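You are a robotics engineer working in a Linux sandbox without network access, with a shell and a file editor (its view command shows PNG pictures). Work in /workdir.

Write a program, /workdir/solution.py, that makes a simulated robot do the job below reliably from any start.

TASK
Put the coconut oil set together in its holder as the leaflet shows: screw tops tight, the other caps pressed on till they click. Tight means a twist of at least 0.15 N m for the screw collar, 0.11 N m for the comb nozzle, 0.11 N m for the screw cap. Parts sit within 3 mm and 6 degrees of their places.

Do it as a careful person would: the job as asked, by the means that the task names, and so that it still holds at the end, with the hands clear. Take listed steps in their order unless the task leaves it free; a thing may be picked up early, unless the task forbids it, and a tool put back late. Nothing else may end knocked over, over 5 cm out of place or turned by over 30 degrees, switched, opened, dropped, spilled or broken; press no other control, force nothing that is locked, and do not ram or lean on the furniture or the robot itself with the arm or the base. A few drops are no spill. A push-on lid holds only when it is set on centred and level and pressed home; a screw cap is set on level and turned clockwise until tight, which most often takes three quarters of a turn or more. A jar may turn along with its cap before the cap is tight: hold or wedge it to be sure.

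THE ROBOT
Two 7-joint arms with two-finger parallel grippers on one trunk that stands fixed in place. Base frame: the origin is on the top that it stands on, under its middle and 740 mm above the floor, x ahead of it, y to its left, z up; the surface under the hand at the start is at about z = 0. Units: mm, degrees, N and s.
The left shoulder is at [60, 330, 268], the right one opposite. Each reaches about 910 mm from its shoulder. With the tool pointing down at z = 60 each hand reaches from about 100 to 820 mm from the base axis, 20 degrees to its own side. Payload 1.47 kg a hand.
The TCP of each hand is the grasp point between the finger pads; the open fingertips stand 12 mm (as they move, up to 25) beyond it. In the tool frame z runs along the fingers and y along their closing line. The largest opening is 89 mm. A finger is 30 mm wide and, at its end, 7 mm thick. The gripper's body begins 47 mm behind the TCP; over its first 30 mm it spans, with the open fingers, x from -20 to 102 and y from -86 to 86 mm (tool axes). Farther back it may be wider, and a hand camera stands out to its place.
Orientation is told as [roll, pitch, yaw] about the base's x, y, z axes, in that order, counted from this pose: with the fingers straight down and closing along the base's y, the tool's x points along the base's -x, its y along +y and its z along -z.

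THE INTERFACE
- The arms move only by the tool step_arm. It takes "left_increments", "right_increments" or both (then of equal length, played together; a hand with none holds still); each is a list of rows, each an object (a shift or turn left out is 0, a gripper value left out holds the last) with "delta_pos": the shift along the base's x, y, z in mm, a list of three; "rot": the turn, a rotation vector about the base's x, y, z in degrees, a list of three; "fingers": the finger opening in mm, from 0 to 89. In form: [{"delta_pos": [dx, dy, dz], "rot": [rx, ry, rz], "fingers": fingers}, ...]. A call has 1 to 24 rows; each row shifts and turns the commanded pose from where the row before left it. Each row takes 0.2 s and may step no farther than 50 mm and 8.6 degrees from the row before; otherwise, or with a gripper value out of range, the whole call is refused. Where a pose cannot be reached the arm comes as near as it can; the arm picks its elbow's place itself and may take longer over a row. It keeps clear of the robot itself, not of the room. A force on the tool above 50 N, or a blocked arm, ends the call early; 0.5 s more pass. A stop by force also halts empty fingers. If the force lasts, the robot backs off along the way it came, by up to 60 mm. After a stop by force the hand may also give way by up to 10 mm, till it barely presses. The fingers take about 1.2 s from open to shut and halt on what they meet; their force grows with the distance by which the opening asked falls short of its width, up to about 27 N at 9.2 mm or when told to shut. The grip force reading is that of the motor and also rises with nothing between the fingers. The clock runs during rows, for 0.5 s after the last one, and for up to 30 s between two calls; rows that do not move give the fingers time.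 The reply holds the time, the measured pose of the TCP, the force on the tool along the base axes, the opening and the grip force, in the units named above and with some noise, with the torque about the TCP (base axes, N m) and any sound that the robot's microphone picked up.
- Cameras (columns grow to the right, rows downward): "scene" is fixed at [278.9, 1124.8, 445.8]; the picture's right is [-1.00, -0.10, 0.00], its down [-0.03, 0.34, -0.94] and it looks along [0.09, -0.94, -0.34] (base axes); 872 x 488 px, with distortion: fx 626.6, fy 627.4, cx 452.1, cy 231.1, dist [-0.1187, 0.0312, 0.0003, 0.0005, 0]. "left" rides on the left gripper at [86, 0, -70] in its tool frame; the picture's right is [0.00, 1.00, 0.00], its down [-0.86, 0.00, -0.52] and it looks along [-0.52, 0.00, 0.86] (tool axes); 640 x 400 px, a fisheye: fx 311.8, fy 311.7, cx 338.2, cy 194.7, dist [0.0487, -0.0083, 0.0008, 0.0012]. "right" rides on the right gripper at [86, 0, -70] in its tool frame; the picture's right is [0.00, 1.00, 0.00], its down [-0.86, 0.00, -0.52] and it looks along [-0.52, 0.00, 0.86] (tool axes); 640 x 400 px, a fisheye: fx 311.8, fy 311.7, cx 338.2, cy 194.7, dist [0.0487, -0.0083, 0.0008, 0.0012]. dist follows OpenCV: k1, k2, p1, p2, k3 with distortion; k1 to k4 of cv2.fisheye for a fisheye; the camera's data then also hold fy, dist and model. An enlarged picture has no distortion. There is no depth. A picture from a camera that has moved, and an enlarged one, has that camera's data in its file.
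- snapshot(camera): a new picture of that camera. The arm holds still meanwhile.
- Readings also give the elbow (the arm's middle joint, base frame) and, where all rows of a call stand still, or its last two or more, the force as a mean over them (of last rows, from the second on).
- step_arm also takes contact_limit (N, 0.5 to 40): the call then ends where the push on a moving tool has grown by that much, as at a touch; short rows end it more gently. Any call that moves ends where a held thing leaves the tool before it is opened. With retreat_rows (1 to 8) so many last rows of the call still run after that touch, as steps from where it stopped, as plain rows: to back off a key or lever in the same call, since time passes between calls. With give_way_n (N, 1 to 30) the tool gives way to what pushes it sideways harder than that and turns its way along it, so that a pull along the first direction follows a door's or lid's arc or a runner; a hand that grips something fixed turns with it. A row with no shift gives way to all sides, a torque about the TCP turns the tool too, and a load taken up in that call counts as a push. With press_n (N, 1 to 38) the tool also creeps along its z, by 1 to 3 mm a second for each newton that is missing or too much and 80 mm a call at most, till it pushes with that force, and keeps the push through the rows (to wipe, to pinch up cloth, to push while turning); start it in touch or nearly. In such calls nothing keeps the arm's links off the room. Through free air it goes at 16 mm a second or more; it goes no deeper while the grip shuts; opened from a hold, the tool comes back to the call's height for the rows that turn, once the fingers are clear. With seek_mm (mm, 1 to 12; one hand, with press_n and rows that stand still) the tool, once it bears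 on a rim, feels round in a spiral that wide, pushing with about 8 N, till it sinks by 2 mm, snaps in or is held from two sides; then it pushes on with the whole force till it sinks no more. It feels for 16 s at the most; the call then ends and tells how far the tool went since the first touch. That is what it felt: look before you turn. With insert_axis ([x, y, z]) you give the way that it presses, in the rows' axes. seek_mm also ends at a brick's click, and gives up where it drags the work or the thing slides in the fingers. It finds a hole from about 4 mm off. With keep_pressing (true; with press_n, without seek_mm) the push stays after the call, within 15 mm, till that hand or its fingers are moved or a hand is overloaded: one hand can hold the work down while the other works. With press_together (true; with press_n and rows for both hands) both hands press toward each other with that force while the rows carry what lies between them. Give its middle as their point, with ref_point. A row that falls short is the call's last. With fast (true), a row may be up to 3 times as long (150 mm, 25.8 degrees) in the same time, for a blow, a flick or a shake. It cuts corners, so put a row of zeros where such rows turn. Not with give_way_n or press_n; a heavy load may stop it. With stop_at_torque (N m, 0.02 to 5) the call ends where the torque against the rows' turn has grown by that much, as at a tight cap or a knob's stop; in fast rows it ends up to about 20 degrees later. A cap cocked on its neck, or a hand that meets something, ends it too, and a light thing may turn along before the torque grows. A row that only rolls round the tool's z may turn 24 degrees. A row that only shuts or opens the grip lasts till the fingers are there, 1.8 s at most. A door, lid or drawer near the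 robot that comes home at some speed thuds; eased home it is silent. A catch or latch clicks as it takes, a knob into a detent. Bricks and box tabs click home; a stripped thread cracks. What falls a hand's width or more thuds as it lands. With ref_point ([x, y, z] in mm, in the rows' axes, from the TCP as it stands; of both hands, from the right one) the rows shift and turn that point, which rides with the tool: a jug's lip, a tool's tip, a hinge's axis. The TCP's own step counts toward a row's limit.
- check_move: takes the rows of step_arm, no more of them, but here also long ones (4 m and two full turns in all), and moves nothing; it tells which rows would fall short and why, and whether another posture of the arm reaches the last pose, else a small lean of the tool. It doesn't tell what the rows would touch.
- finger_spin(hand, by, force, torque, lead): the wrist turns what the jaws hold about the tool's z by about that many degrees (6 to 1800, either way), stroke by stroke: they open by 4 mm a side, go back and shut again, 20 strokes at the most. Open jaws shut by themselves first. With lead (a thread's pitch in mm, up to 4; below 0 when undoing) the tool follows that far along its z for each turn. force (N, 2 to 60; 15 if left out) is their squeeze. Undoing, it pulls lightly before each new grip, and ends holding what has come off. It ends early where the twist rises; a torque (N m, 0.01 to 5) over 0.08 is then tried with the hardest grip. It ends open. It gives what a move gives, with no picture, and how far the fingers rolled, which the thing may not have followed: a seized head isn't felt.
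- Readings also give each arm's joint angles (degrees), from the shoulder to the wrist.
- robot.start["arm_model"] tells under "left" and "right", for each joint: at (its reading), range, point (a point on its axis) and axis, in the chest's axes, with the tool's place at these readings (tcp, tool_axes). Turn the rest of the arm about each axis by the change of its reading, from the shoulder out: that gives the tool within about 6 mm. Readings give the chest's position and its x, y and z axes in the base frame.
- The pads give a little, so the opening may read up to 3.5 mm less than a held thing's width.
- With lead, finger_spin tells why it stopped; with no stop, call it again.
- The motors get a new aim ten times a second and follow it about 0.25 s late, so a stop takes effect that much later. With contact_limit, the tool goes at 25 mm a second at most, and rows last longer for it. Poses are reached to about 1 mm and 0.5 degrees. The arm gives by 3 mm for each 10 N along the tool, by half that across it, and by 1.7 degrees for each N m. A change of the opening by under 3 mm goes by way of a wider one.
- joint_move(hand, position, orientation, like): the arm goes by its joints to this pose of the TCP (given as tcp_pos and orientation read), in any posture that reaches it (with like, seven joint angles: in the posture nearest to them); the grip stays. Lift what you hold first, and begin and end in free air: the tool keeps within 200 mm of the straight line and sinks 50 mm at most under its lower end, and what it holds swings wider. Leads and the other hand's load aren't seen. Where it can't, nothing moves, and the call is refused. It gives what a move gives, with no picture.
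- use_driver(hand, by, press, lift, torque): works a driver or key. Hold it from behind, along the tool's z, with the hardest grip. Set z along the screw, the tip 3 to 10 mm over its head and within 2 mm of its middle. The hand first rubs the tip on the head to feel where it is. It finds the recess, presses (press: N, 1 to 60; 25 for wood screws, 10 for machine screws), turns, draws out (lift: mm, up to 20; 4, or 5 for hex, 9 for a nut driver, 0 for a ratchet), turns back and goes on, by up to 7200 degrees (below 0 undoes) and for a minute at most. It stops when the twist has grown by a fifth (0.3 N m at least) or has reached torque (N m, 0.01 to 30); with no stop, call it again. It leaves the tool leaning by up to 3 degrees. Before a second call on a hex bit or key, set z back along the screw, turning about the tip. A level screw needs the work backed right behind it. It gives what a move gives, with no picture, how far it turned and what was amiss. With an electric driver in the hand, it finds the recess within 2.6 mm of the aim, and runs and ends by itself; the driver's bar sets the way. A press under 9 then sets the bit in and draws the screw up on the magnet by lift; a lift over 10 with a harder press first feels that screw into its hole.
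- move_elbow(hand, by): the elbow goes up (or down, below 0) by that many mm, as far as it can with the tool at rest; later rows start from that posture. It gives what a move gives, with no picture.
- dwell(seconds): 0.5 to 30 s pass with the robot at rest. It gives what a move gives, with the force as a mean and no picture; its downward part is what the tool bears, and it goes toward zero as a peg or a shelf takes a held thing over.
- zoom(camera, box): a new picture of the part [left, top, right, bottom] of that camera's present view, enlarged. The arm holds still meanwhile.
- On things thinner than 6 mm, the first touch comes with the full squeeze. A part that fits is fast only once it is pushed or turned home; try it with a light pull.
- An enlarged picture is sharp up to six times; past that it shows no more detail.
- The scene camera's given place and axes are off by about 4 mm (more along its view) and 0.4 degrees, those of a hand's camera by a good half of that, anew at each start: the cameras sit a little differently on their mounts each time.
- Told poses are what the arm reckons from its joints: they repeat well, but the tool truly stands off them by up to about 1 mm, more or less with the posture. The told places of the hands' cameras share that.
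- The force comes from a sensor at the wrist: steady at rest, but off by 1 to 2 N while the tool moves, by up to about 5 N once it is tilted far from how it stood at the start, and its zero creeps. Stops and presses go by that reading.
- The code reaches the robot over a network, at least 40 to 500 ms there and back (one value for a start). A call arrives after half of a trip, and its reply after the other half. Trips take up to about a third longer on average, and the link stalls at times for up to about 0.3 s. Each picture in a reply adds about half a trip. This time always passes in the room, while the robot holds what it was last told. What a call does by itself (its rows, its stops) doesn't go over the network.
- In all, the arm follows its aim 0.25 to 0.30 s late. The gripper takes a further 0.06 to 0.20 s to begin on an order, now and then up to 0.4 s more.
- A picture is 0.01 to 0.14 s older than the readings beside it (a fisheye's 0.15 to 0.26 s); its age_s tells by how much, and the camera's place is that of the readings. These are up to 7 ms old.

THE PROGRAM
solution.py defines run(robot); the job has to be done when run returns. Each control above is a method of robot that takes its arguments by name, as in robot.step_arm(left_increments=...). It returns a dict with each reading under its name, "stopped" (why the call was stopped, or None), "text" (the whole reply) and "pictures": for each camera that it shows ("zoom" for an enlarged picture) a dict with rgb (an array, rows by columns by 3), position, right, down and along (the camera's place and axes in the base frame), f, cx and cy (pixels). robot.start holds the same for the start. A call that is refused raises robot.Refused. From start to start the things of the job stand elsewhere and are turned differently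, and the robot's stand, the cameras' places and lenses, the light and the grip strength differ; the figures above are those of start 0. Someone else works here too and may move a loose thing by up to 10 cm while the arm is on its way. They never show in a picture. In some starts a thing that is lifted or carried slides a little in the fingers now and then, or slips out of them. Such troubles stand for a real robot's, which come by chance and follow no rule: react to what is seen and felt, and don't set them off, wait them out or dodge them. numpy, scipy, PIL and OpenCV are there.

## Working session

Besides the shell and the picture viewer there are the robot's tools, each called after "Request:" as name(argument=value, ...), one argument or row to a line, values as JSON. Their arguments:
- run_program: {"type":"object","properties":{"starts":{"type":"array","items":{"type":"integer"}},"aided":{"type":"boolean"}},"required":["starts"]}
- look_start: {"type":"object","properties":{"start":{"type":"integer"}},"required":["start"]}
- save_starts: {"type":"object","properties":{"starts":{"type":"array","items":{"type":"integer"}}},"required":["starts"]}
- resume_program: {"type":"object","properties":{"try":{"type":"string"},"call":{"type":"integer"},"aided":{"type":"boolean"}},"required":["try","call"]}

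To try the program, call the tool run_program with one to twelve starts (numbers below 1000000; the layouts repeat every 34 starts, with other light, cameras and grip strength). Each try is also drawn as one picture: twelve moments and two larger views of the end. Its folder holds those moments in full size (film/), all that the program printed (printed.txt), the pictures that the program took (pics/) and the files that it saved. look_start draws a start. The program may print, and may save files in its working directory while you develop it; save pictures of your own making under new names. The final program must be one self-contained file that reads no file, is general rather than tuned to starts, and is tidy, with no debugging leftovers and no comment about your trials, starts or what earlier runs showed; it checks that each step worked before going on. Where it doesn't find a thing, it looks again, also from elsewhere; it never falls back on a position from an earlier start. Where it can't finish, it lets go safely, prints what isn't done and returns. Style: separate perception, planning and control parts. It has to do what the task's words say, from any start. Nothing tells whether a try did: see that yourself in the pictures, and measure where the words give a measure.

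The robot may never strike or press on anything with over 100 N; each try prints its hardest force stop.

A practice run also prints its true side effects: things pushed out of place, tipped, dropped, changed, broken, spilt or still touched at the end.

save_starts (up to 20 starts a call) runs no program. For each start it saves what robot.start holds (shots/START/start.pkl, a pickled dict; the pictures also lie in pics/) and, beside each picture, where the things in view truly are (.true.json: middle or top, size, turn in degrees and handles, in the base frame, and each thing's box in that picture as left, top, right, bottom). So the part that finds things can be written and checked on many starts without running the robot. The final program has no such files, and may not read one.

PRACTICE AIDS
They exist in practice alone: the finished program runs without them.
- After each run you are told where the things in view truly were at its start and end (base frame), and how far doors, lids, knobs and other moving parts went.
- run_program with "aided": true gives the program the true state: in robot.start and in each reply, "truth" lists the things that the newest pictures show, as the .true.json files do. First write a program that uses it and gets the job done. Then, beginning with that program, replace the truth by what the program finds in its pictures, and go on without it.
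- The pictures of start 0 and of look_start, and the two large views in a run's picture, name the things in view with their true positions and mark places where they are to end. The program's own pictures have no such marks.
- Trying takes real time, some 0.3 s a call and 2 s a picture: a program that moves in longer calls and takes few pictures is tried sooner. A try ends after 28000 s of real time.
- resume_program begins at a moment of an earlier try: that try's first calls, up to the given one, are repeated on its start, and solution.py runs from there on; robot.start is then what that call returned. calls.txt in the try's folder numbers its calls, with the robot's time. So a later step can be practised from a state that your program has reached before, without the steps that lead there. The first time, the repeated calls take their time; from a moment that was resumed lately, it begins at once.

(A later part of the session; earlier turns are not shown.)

```bash
cd /workdir && ls && wc -l src/* solution.py && df -h . | tail -1
```

```text
pics
runs
shots
solution.py
src
start0
tools
view
    36 src/00_head.py
   164 src/10_geometry.py
   149 src/20_robot.py
    33 src/25_parts.py
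   102 src/30_camera.py
    41 src/32_colours.py
   127 src/34_shapes.py
    88 src/35_things.py
    93 src/36_fitting.py
   180 src/40_survey.py
   231 src/42_closeups.py
   178 src/50_planning.py
    55 src/52_world.py
   404 src/54_plans.py
    43 src/56_views.py
   118 src/60_control.py
    33 src/62_eye.py
   113 src/64_crew.py
   143 src/66_scout.py
   298 src/70_skills.py
   104 src/80_job.py
  2817 solution.py
  5550 total
/dev/vda        252G  8.8G   73G  11% /
```

```bash
cd /workdir && cat src/70_skills*
```

```text
PITCH = 3.0
PRESS_FORCES = (8.0, 11.5, 15.0)
PECKS = np.array([0.45 * np.sqrt(k) * level(137.5 * k) * (1.3, 1, 0) for k in range(16)])


class Skills:
    """The steps that bring a part from where it is to its seat; each raises Trouble if it does not work."""

    def __init__(self, crew):
        self.crew, self.world, self.planner = crew, crew.world, crew.planner

    def take(self, name, move):
        """Picks a part up."""
        self.crew.arms[move.hand].fingers(move.opening)
        try:
            with self._hovering(move) as arm:
                self._grip(arm, name, move)
        except Blocked:
            if name in self.world.places and not is_upright(self.world.places[name]):
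                self.world.lose(name)
            raise
        if not self.crew.load:
            raise Trouble("it slipped out of the fingers")

    def set_down(self, spots):
        """Puts the load on the table, at the first of these spots that will do."""
        hand, name, grip, _ = self.crew.load
        move = first_good(self.planner.set_down(hand, name, grip, spot) for spot in spots)
        if not move:
            raise Trouble("there is no way to set it down")
        with self._hovering(move) as arm:
            self._lower(arm, move.goal, 12, 4)
            self._release(arm)
        pose = self.world.places[name]
        pose = Pose.upright(pose.p, pose.yaw) if is_upright(pose) else pose
        self.world.places[name] = pose.shifted(-UP * lowest(name, pose))

    def fit(self, move):
        """Brings the load to its seat and makes it fast."""
        with self._hovering(move) as arm:
            self._take_aim(arm)
            self._bring_home(arm, move)

    def fasten_again(self, name, move):
        """Takes hold of a part that is on its seat but not known to be fast, and makes it so."""
        self.crew.arms[move.hand].fingers(move.opening)
        with self._hovering(move) as arm:
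            self._grip(arm, name, move)
            self._bring_home(arm, move)

    @contextlib.contextmanager
    def _hovering(self, move):
        """Brings a hand to a move's hover and afterwards, whatever happens, back up."""
        arm = self.crew.arms[move.hand]
        try:
            self.crew.travel(move.hand, move.postures)
            try:
                arm.line(move.hover, contact_limit=10)
                yield arm
            finally:
                self._withdraw(arm, move)
        except Blocked:
            self.planner.failures.append(move)
            self.crew.doubt_load()
            raise

    def _withdraw(self, arm, move):
        for _ in range(2):
            out = self._back_out(arm, move)
            if not arm.play(arm.rows_to(out, out.shifted(move.high.p - move.hover.p), step=25))["stopped"]:
                break
        self.crew.check_load()

    @staticmethod
    def _back_out(arm, move):
        """The pose at the hover's height that the tool gets to by the way that it came."""
        way = move.hover.p - move.goal.p
        return arm.aim.shifted(way * max(move.hover.p[2] - arm.aim.p[2], 0) / way[2])

    def _look_at(self, arm, things, covers, margin):
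        """A close-up of what can be seen of these (name, pose)."""
        eye = self.crew.eyes[arm.name]
        seen = [pose @ SHAPES[name].outline(pose, eye.camera(), covers, 60)[0] for name, pose in things]
        return eye.look(np.vstack(seen + [things[0][1] @ SHAPES[things[0][0]].corners[-1:]]), margin)

    def _grip(self, arm, name, move):
        """From the hover: goes down to a part and shuts the fingers on it."""
        aimed = self._aim_at(arm, name, move)
        arm.line(aimed.hover, aimed.goal, step=15, contact_limit=8)
        arm.fingers(0)
        if not (grips(name, arm.opening) if is_upright(self.world.places[name]) else arm.opening > EMPTY):
            arm.fingers(move.opening)
            self.world.lose(name)
            raise Blocked("the fingers did not get it")
        self.crew.load = Load(arm.name, name, centred(name, arm.pose.inverse() @ self.world.places.pop(name)))

    def _aim_at(self, arm, name, move):
        """Finds a part anew from the hover, and returns the move with the changes that this calls for."""
        old, covers = self.world.places[name], self.world.covers([name])
        reach = 18 if is_lying(old) else 8
        view = self._look_at(arm, [(name, old)], covers, reach + 4)
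        fit = view.track(name, old, covers, reach, reach)
        if fit.support < TRACKED or fit.count < FEWEST_EDGES:
            self.world.lose(name)
            raise Trouble("it is not where it was")
        self.world.places[name] = view.right_way_round(name, fit.pose, covers)
        if self.world.places[name] is not fit.pose:
            raise Trouble("it is the other way round")
        middle = old @ (0, 0, PARTS[name].waist)
        shift, turned = fit.pose @ (0, 0, PARTS[name].waist) - middle, wrap(bearing(fit.pose) - bearing(old))
        if name == "nozzle" and is_upright(old):
            if abs(wrap(fit.pose.yaw - move.goal.yaw, 180)) > 31:
                raise Trouble("its comb is in the way of the fingers")
            turned = 0.0
        hover, goal = (pose.turned(UP * turned, middle).shifted(shift) for pose in (move.hover, move.goal))
        move = move._replace(hover=hover, goal=goal)
        if (np.linalg.norm(shift) > 4 or abs(turned) > 6) and not self.planner.can_follow(name, move):
            raise Trouble("it stands otherwise than it seemed from afar")
        return move

    def _release(self, arm):
        _, name, grip, _ = self.crew.load
        arm.bear(arm.pose, 0)
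        self.world.places[name], self.crew.load = arm.pose @ grip, None
        arm.fingers(max(PARTS[name].width, arm.opening) + SPARE_OPENING - 2)

    def _take_aim(self, arm):
        """Measures the load and what it goes onto in one picture."""
        world, (hand, name, grip, _) = self.world, self.crew.load
        onto, held, seat = PARTS[name].onto, arm.pose @ grip, world.seat(name)
        mouth_at = world.top([onto])
        ring = Cylinder(Pose(seat.p * [1, 1, 0]), PARTS[name].width / 2 + 9, mouth_at - 15, mouth_at + 3).outline()
        view = self.crew.eyes[hand].look(np.vstack([held @ SHAPES[name].corners, ring]), 4)
        fit = view.in_hand(name, held)
        if fit.support < (TRACKED if np.linalg.norm(fit.pose.p - held.p) < 1.5 else SURE):
            self.crew.load = Load(hand, name, arm.pose.inverse() @ view.slid(name, held).pose)
            self.crew.doubt_load()
            raise Trouble("it has slid in the fingers")
        self.crew.load = Load(hand, name, arm.pose.inverse() @ fit.pose)
        guide, skip = ("blue with roller", [onto, "roller"]) if name == "cap" else (onto, [onto])
        target = view.track(guide, world.places[onto], world.covers(skip) + [(SHAPES[name], fit.pose)], 5, 2)
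        if target.support < TRACKED:
            world.lose("holder")
            raise Blocked("its place is not where it was")
        world.move(onto, target.pose)

    @staticmethod
    def _lower(arm, goal, slow_from, limit):
        """Goes down to a little past the goal, or till the tool meets something; tells whether it did."""
        slow = Pose(np.r_[goal.p[:2], min(goal.p[2] + slow_from, arm.aim.p[2])], goal.R)
        rows = arm.rows_to(Pose(np.r_[goal.p[:2], arm.aim.p[2]], goal.R), slow, step=4)
        rows += arm.rows_to(goal.shifted(-UP * 3), step=2, start=slow)
        return bool(arm.play(rows, contact_limit=limit)["stopped"])

    def _height(self, arm):
        """How far the load is over its seat."""
        _, name, grip, _ = self.crew.load
        return (arm.pose @ grip).p[2] - self.world.seat(name).p[2]

    def _bring_home(self, arm, move):
        """Lowers the load onto its seat, makes it fast, lets go of it and looks at it."""
        name = self.crew.load.name
        part, clicks = PARTS[name], self.crew.link.clicks
        goal = self._insert(arm)
        try:
            if part.how == "press":
                self._press(arm, goal, clicks)
            elif part.how == "screw":
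                self._screw(arm)
        finally:
            self._release(arm)
        if part.how == "press" and self.crew.link.clicks == clicks:
            self._press_from_above(arm, name)
        arm.line(self._back_out(arm, move))
        self._inspect(arm, name)

    def _has_entered(self, arm):
        return self._height(arm) < PARTS[self.crew.load.name].travel

    def _insert(self, arm):
        """Lowers the load till it bears on its seat, not on a rim; returns the tool pose that has it home."""
        _, name, grip, _ = self.crew.load
        seat, yaw = self.world.seat(name), (arm.pose @ grip).yaw
        if name in POCKETS:
            yaw += wrap(seat.yaw - yaw, 90)
        goal = Pose.upright(seat.p, yaw) @ grip.inverse()
        entry = self.world.top(self.world.in_line_with(seat.p) + [PARTS[name].onto]) - seat.p[2] + 3
        if self._height(arm) > entry:
            arm.line(goal.shifted(UP * self._height(arm)), goal.shifted(UP * entry), step=10)
        goal = self._push_in(arm, goal) if name in POCKETS else self._peck_in(arm, goal)
        if not self._has_entered(arm):
            raise Blocked("it came down on a rim")
        return goal

    def _push_in(self, arm, goal):
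        """Pushes a bottle into its pocket; its rounded foot finds the way."""
        for _ in range(2):
            self._lower(arm, goal, 10, 5)
            if self._has_entered(arm):
                return goal
        arm.play([{}] * 3, press_n=10, seek_mm=3)
        return arm.pose

    def _peck_in(self, arm, aim):
        """Tries the aim and then spots round it, lifting the load off whatever it meets."""
        name = self.crew.load.name
        for offset in PECKS @ turn(UP * arm.pose.yaw).T:
            goal = aim.shifted(offset)
            if name == "collar":
                self._centre_pump(arm, goal)
            self._lower(arm, goal, PARTS[name].travel + 8, 3)
            if self._has_entered(arm):
                break
            arm.line(arm.aim.shifted(UP * 3))
        return goal

    @staticmethod
    def _centre_pump(arm, goal):
        """Swirls the collar round the loose pump, just over its flange, which nudges the pump to the middle."""
        middle = goal.shifted(UP * 16)
        swirl = [middle.shifted(radius * level(36 * k)) for k, radius in enumerate(np.linspace(5.6, 4.2, 20))]
        arm.line(middle, *swirl, middle, contact_limit=8)

    def _press(self, arm, goal, clicks):
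        """Presses the load home by the grip, as hard as that bears."""
        for force in PRESS_FORCES:
            if self.crew.link.clicks == clicks:
                arm.bear(goal, force)

    def _press_from_above(self, arm, name):
        """Presses on a part's top with the shut fingers till it clicks."""
        clicks, top = self.crew.link.clicks, self.world.seat(name) @ (0, 0, SHAPES[name].height)
        goal = Pose(top - arm.aim.R[:, 2] * fingertip(0), arm.aim.R)
        above = goal.shifted(UP * 14)
        arm.line(arm.aim.shifted(UP * (above.p[2] - arm.aim.p[2])), above)
        arm.fingers(0)
        self._lower(arm, goal, 10, 4)
        for force in (12, 18, 25):
            if self.crew.link.clicks == clicks:
                arm.bear(goal, force)
        arm.line(above)
        arm.fingers(PARTS[name].width + SPARE_OPENING)

    def _screw(self, arm):
        """Turns the load clockwise, stroke by stroke, till it is tight."""
        name, idle = self.crew.load.name, arm.twist
        for _ in range(10):
            stroke, early = self._room_to_turn(arm, 60), self._height(arm) > 3.5
            arm.bear(Pose.tool(self.world.seat(name).p, arm.aim.yaw), 4 if early else 1)
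            if arm.roll(stroke, 24 if early else 14, PITCH, stop_at_torque=0.08)["stopped"]:
                if self._tighten(arm, idle + 1.5 * PARTS[name].twist) > idle + 1.25 * PARTS[name].twist:
                    return
        raise Trouble("it does not get tight")

    def _room_to_turn(self, arm, wanted):
        """How far the wrist can turn the load clockwise; takes a new grip further back if that is less than wanted."""
        hand, name, grip, _ = self.crew.load
        ahead, back = self.planner.roll_range(hand, name, arm.q, self.crew.solids(other_hand(hand)))
        if ahead >= wanted:
            return ahead
        if name == "nozzle":
            back = clear_of_comb((arm.pose @ grip).yaw - arm.pose.yaw, back)
        if ahead + back < 18:
            raise Trouble("the wrist has no room to turn it")
        if back > 0:
            arm.bear(arm.pose, 0)
            held = Pose.upright(np.r_[self.world.seat(name).p[:2], (arm.pose @ grip).p[2]], (arm.pose @ grip).yaw)
            arm.fingers(regrip_opening(name))
            arm.play(arm.rows_to(Pose.tool(np.r_[held.p[:2], arm.aim.p[2]], arm.aim.yaw)))
            arm.roll(-back)
            arm.fingers(0)
            self.crew.load = Load(hand, name, arm.pose.inverse() @ held)
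        return ahead + back

    def _tighten(self, arm, enough):
        """Turns on in small steps till the twist is enough or no longer grows; returns the greatest twist."""
        steps, twists = min(self._room_to_turn(arm, 36) / 3, 20), [arm.twist]
        while twists[-1] < enough and len(twists) <= steps:
            arm.roll(3)
            twists.append(arm.twist)
        arm.roll(-2)
        return max(twists)

    def _inspect(self, arm, name):
        """Makes sure by sight that a part is home."""
        seat = Pose.upright(self.world.seat(name).p, self.world.places[name].yaw)
        covers = self.world.covers([name])
        view = self._look_at(arm, [(name, seat)], covers, 10)
        fit = view.seated(name, seat, covers)
        if fit.support < 0.7 * TRACKED:
            self.world.lose(name)
            raise Trouble("it is not to be seen on its seat")
        self.world.places[name] = fit.pose
        if fit.pose.p[2] > seat.p[2] + 3:
            raise Trouble("it stands too high")
        self.world.places[name] = seat
```

```bash
cd /workdir && cat src/66_scout* src/80_job* src/52_world* src/64_crew*
```

```text
LEAST_SCORE = 0.15
REACH = 800.0
PERCHES = {"holder": [(x, y, 32) for x in range(-105, 106, 42) for y in (-22, 22)],
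           "block": [(x, 0, 66) for x in (-34, 0, 34)]}


class Guess(NamedTuple):
    """Where a thing may be, and whether it would be "standing", "fallen" or "seated" there."""

    score: float
    pose: Pose
    state: str


class Scout:
    """Finds things: picks out candidates in wide views, and goes to where close-ups can bear them out."""

    def __init__(self, crew):
        self.crew, self.world = crew, crew.world
        self.viewpoints = None

    def find_leaflet(self, views):
        """The leaflet is large enough to be told from wide views alone; it faces the robot."""
        guesses = [self.world.places["leaflet"]] if "leaflet" in self.world.places else [
            pose for score, pose in Survey(self.world.table, views).candidates("leaflet", [])
            if score > 0.3 and pose.R[:, 1] @ pose.p > 0]
        if guesses:
            fitter = Fitter(SHAPES["leaflet"], [(view.picture, []) for view in views])
            self.world.places["leaflet"] = fitter.find(guesses[0], (16, 16, 0, 0, 0, 5), 4, keep=2).pose
            for view in views:
                view.picture.forget_edges()

    def search(self, names, views=(), near=None, fallen=False, rounds=10):
        """Looks for these things, first round the point `near`, till all are found or the views run out."""
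        crew, table = self.crew, self.world.table
        survey = Survey(table, list(views) + [crew.view("scene")])
        refuted = {name: [] for name in names}
        self.viewpoints = self.viewpoints or list_viewpoints(crew.planner)
        viewpoints, hands = list(self.viewpoints), [hand for hand in HANDS if crew.arms[hand].pose.p[2] > 100]
        for done in range(rounds):
            for hand in hands:
                if not crew.eyes[hand].calibrated and abs(crew.arms[hand].opening - HALF_OPEN) < 3:
                    crew.eyes[hand].calibrate()
            survey.views += [crew.view(hand) for hand in hands]
            if "leaflet" not in self.world.places:
                self.find_leaflet(survey.views)
            doubtful = [spot for name in names if name not in self.world.places
                        for spot in self._examine(name, self._guesses(name, survey, fallen, done >= 3), refuted[name])]
            if all(name in self.world.places for name in names):
                break
            hands = self._go_and_see(viewpoints, self._wanted(survey, doubtful, near))
            if not hands:
                break

    def _guesses(self, name, survey, fallen, thorough):
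        """Where a thing may be. The pump stands in the block; a fallen part may be on its seat or on a thing too."""
        places, fallen = self.world.places, fallen and name in PARTS
        guesses = [Guess(0.5, self.world.lost[name], "standing")] if name in self.world.lost.keys() - PARTS else []
        if name != "pump" or fallen:
            candidates = survey.candidates(name, outlines_of(self.world.covers()))
            guesses += [Guess(score, pose, "fallen" if fallen else "standing")
                        for score, pose in candidates if score > LEAST_SCORE]
        if name == "pump" and "block" in places:
            guesses += [Guess(0.25, places["block"] @ hole, "standing") for hole in BLOCK_HOLES]
        if fallen and PARTS[name].onto in places:
            guesses.append(Guess(0.1 + 0.2 * thorough, self.world.seat(name), "seated"))
        if fallen and thorough:
            guesses += [Guess(0.1, places[thing] @ Pose(spot), "fallen")
                        for thing in PERCHES if thing in places for spot in PERCHES[thing]]
        return guesses

    def _examine(self, name, guesses, refuted):
        """Takes close-ups of the guesses; returns the scores and spots of those that call for a better view."""
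        doubtful = []
        for score, guess, state in guesses:
            if sum(np.linalg.norm(guess.p - spot) < 20 for spot, _ in refuted) >= (3 if is_raised(guess.p) else 2):
                continue
            margin = SHAPES[name].height / 2 if state == "fallen" else 0
            view = self._close_up(guess.p, guess @ SHAPES[name].corners, margin, refuted)
            pose = view and view.identify(name, guess, self.world.covers(), state)
            if pose:
                self.world.move(name, pose)
                return []
            doubtful.append((score, guess.p))
        return doubtful

    def _close_up(self, spot, corners, margin, refuted):
        """A close-up from the hand that sees the spot best, unless it has been looked at from there before."""
        table, known = self.world.table, [] if is_raised(spot) else self.world.covers()
        probes = corners[::max(1, len(corners) // 40)]

        def quality(hand):
            camera = self.crew.eyes[hand].camera()
            eye = camera.pose.p
            shadow = table.shadow(eye, self.crew.outlines(hand), spot[2] + 8)
            behind_robot = ndimage.binary_dilation(shadow, iterations=3)
            seen_before = any(np.linalg.norm(spot - at) < 20 and np.linalg.norm(eye - old) < 50 for at, old in refuted)
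            if behind_robot[table.cell(spot)] or hidden_by(known, probes, eye).mean() > 0.45 or seen_before:
                return 0.0
            return np.percentile(sharpness(camera, probes), 25)

        best, hand = max((quality(hand), hand) for hand in HANDS)
        if best < SHARP_ENOUGH:
            return None
        view = self.crew.eyes[hand].look(corners, 22 + margin)
        refuted.append((spot, view.picture.pose.p))
        return view

    def _wanted(self, survey, doubtful, near):
        """A coarse map of where another view would help."""
        table, known = self.world.table, outlines_of(self.world.covers())
        cells = table.cells[::COARSE, ::COARSE]
        seen = sum(weight for _, weight in survey.weights(8, known))[::COARSE, ::COARSE]
        reach = np.min([np.linalg.norm((cells - arm.chain.shoulder)[..., :2], axis=2)
                        for arm in self.crew.arms.values()], 0)
        wanted = np.exp(-seen / 0.2) * np.clip((REACH - reach) / 150, 0, 1) * np.clip(table.margin(cells) / 150, 0, 1)
        if near is not None:
            wanted *= 0.1 + 3 * np.exp(-(np.linalg.norm((cells - near)[..., :2], axis=2) / 150) ** 2)
        for score, spot in doubtful:
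            radius = 90 if is_raised(spot) else 1.1 * COARSE * CELL
            round_it = np.linalg.norm((cells - spot)[..., :2], axis=2) < radius
            wanted += 100 * score * round_it / max(round_it.sum(), 1)
        return wanted

    def _go_and_see(self, viewpoints, wanted):
        """Moves a hand to the best of the viewpoints left; returns a list of the hands that have moved."""
        crew, known = self.crew, outlines_of(self.world.covers())
        for _ in range(4):
            index = best_viewpoint(viewpoints, self.world.table, wanted, lambda v: crew.eyes[v.hand].camera(v.tool),
                                   lambda v: crew.outlines(v.hand, v.q) + known)
            if index is None:
                break
            viewpoint = viewpoints.pop(index)
            if crew.load and crew.load.hand == viewpoint.hand:
                continue
            try:
                crew.travel(viewpoint.hand, viewpoint.q)
                return [viewpoint.hand]
            except Trouble as trouble:
                print(trouble)
        return []


# ======================================================================================
# The job
# ======================================================================================

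ATTEMPTS = 24
THINGS = ("holder", "block", "pump", "brown", "white", "blue", "nozzle", "hood", "collar", "tip", "button", "roller",
          "cap")


class Job:
    """Fits the parts one after the other, in the leaflet's order."""

    def __init__(self, robot):
        self.crew = Crew(robot)
        self.world, self.planner = self.crew.world, self.crew.planner
        self.scout, self.skills = Scout(self.crew), Skills(self.crew)

    def look_round(self):
        self.scout.find_leaflet(self.crew.first_views)
        self.crew.wake()
        self.scout.search(THINGS, self.crew.first_views)

    def put_on(self, name):
        """Gets one part home."""
        self.planner.failures.clear()
        for _ in range(ATTEMPTS):
            try:
                if self._advance(name):
                    return
            except Trouble as trouble:
                print(f"{PARTS[name].title}: {trouble}")
                self.crew.check_load()
        raise DeadEnd(f"the {PARTS[name].title} does not get home")

    def _advance(self, name):
        """Takes a part one leg further; tells whether it is home."""
        crew, planner = self.crew, self.planner
        self._find("holder")
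        if not crew.load:
            self._find(name)
            if self.world.is_over_its_seat(name):
                self.skills.fasten_again(name, self._needed(name, planner.regrip(name)))
                return True
            leg = self._needed(name, planner.next_leg(name))
            self.skills.take(leg.name, leg.pick)
            if leg.spot is not None:
                self.skills.set_down([leg.spot, *planner.free_spots(leg.pick.goal.p, leg.pick.hand)[:5]])
                return False
        move = crew.load.firm and crew.load.name == name and planner.fit(crew.load.hand, name, crew.load.grip)
        if move:
            self.skills.fit(move)
        else:
            self._unload()
        return bool(move)

    def _needed(self, name, plan):
        """Without a plan for a part, the next attempt starts afresh with a new look at it."""
        if not plan:
            self.planner.failures.clear()
            self.world.lose(name)
            raise Trouble("no arm can get at it")
        return plan

    def _find(self, name):
        """Looks for a thing whose place is not known: round where it was lost, and then everywhere."""
        places, last = self.world.places, self.world.lost.get(name)
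        for again in (False, True, True):
            if name not in places:
                if again and name == "pump":
                    places.pop("block", None)
                missing = ["block"] * (name == "pump" and "block" not in places) + [name]
                self.scout.search(missing, near=None if again else last and last.p, fallen=again or bool(last))
        if name not in places:
            raise DeadEnd(f"the {PARTS[name].title if name in PARTS else name} is not to be found")

    def _unload(self):
        hand = self.crew.load.hand
        self.skills.set_down(self.planner.free_spots(self.crew.arms[hand].pose.p, hand)[:6])

    def finish(self):
        """Puts down what is still held, and takes the hands away."""
        with contextlib.suppress(Trouble):
            if self.crew.load:
                self._unload()
        for hand in HANDS:
            with contextlib.suppress(Trouble):
                self.crew.retire(hand)


def run(robot):
    job, to_do = None, list(PARTS)
    try:
        job = Job(robot)
        job.look_round()
        while to_do:
            job.put_on(to_do[0])
            to_do.pop(0)
    except Exception as trouble:  # Whatever went wrong, the hands still have to let go and move away.
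        print(f"Giving up: {trouble}")
    if job:
        job.finish()
    print("Not done: " + ", ".join(PARTS[name].title for name in to_do) if to_do else "The set is put together.")


class World:
    """Where the things are, as far as they have been found."""

    def __init__(self, table):
        self.table = table
        self.places, self.lost = {}, {}

    def covers(self, skip=()):
        return [(SHAPES[name], pose) for name, pose in self.places.items() if name not in skip]

    def solids(self, skip=()):
        """All that an arm has to keep clear of, besides the robot."""
        return self.table.walls() + [piece.solid(pose, 6.0 if name == "leaflet" else 1.0)
                                     for name, pose in self.places.items() if name not in skip
                                     for piece in SHAPES[name].pieces]

    def blanket(self):
        """A layer over the table in which a thing may stand that has not been seen there."""
        return Wall(-UP, -100.0 if "leaflet" in self.places else -280.0)

    def seat(self, name):
        """The pose of a part that is home."""
        part = PARTS[name]
        return self.places[part.onto] @ Pose((POCKETS.get(name, (0,))[0], 0, part.seat))

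    def is_over_its_seat(self, name):
        if not {name, PARTS[name].onto} <= self.places.keys():
            return False
        offset = self.places[name].p - self.seat(name).p
        return np.hypot(*offset[:2]) < 5 and -4 < offset[2] < 16 and self.places[name].tilt < 20

    def in_line_with(self, point):
        """The parts whose feet lie straight above or below a point."""
        return [name for name, pose in self.places.items()
                if name in PARTS and np.linalg.norm((pose.p - point)[:2]) < 8]

    def top(self, names):
        return max((self.places[name] @ SHAPES[name].corners)[:, 2].max() for name in names)

    def borne_by(self, name):
        """The parts that stand in or on a thing, and those that stand on them."""
        borne = [other for other, part in PARTS.items() if part.onto == name and self.is_over_its_seat(other)]
        return borne + [further for other in borne for further in self.borne_by(other)]

    def move(self, name, pose):
        """Notes a thing's new place; what it bears goes with it."""
        change = pose @ self.places.setdefault(name, self.lost.pop(name, pose)).inverse()
        self.places.update({other: change @ self.places[other] for other in self.borne_by(name)})
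        self.places[name] = pose

    def lose(self, name, last=None):
        """Notes that a thing is no longer where it last was."""
        self.lost[name] = self.places.pop(name, last)


class Load(NamedTuple):
    """A part in a hand; `grip` is its pose in the tool frame, which is only roughly known once it is not `firm`."""

    hand: str
    name: str
    grip: Pose
    firm: bool = True


class Crew:
    """Both arms, moved so that they keep clear of each other and of the things."""

    def __init__(self, robot):
        self.link = Link(robot)
        self.arms = {hand: Arm(self.link, hand) for hand in HANDS}
        self.eyes = {hand: Eye(self.link, arm) for hand, arm in self.arms.items()}
        self.stand = stand_solids([arm.chain.shoulder for arm in self.arms.values()])
        pictures = {camera: Picture(data) for camera, data in robot.start["pictures"].items()}
        self.scene_tint = table_tint(pictures["scene"].rgb)
        self.first_views = [self.view(camera, picture) for camera, picture in pictures.items()]
        self.world = World(Table(self.first_views))
        self.planner = Planner(self.world, {hand: arm.chain for hand, arm in self.arms.items()})
        self.load = None

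    def outlines(self, camera, q=None):
        """What of the robot may hide the table from a camera, with that camera's arm at q or where it is."""
        solids, outlines = list(self.stand), []
        for hand, arm in self.arms.items():
            if hand == camera:
                posture = arm.q if q is None else q
                solids += arm.chain.link_solids(posture)
                outlines += outlines_of(hand_covers(arm.pose if q is None else arm.chain.pose(q), arm.opening))
            else:
                solids += arm.chain.solids(arm.q, arm.opening)
        return outlines + [solid.outline() for solid in solids]

    def view(self, camera, picture=None):
        """A wide view from one of the cameras."""
        if camera in HANDS:
            return View(picture or self.eyes[camera].glance(), self.eyes[camera].tint, self.outlines(camera))
        picture = picture or Picture(self.link.call("snapshot", camera=camera)["pictures"][camera])
        return View(picture, self.scene_tint, self.outlines(camera), trust=0.3)

    def wake(self):
        """Raises both hands above all that may stand on the table, and half shuts them."""
        for arm in self.arms.values():
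            rows = arm.rows_to(arm.pose.shifted(UP * max(340 - arm.pose.p[2], 0)))
            arm.play(rows + [{"fingers": HALF_OPEN}, {}, {}])

    def solids(self, hand):
        """An arm as it stands, with its load."""
        arm = self.arms[hand]
        solids = arm.chain.solids(arm.q, arm.opening)
        if self.load and self.load.hand == hand:
            balls = load_balls(self.load.name, arm.pose @ self.load.grip)
            solids.append(Capsule(balls[0, :3], balls[-1, :3], balls[0, 3], SELF_GAP))
        return solids

    def check_load(self):
        """Notes it if the load has left the fingers, or has turned between them."""
        if self.load:
            arm, name = self.arms[self.load.hand], self.load.name
            if arm.opening < EMPTY:
                self.world.lose(name, arm.pose @ self.load.grip)
                self.load = None
                arm.fingers(HALF_OPEN)
            elif not grips(name, arm.opening):
                self.load = self.load._replace(firm=False)

    def doubt_load(self):
        """Calls for a new grip on the load, unless it is the pump, which cannot be stood on the table."""
        if self.load and self.load.name != "pump":
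            self.load = self.load._replace(firm=False)

    def _route(self, hand, goal):
        arm, load = self.arms[hand], self.load if self.load and self.load.hand == hand else None
        body = self.planner.body(hand, arm.opening, load=load and load_balls(load.name, load.grip),
                                 others=self.solids(other_hand(hand)), travelling=True)
        stays_upright = load and all(is_upright(tool @ load.grip) for tool in (arm.pose, arm.chain.pose(goal)))
        return Router(body, arm.q, goal, load.grip.R[:, 2] if stays_upright else None).route()

    def _reach(self, hand, goals):
        """Brings an arm to the first of these postures that it finds a way to; tells whether it did."""
        for goal in goals:
            if np.abs(goal - self.arms[hand].q).max() < 1:
                return True
            route = self.planner.room(hand, goal, self.solids(other_hand(hand))) > 0 and self._route(hand, goal)
            if route:
                with contextlib.suppress(Refusal):
                    for q in route:
                        self.arms[hand].joints(q)
                    return True
        return False

    def retire(self, hand):
        """Brings an arm to one of its resting postures."""
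        other = other_hand(hand)
        return self._reach(hand, self.planner.rests_for(other, self.arms[other].q[None], self.arms[hand].q)[:3])

    def travel(self, hand, postures):
        """Brings an arm to the first of these postures, with the other arm out of the way of them all."""
        postures, other = np.atleast_2d(postures), other_hand(hand)
        for stuck in (False, True):
            if stuck:
                self.retire(hand)
            way = np.vstack([postures, np.linspace(self.arms[hand].q, postures[0], 8)])
            if stuck or self.planner.room(hand, way, self.solids(other)) < 35:
                self._reach(other, self.planner.rests_for(hand, postures, self.arms[other].q, way)[:3])
            if self.planner.room(hand, postures, self.solids(other)) > 0 and self._reach(hand, postures[:1]):
                return
        raise Blocked(f"the {hand} arm finds no way")
```

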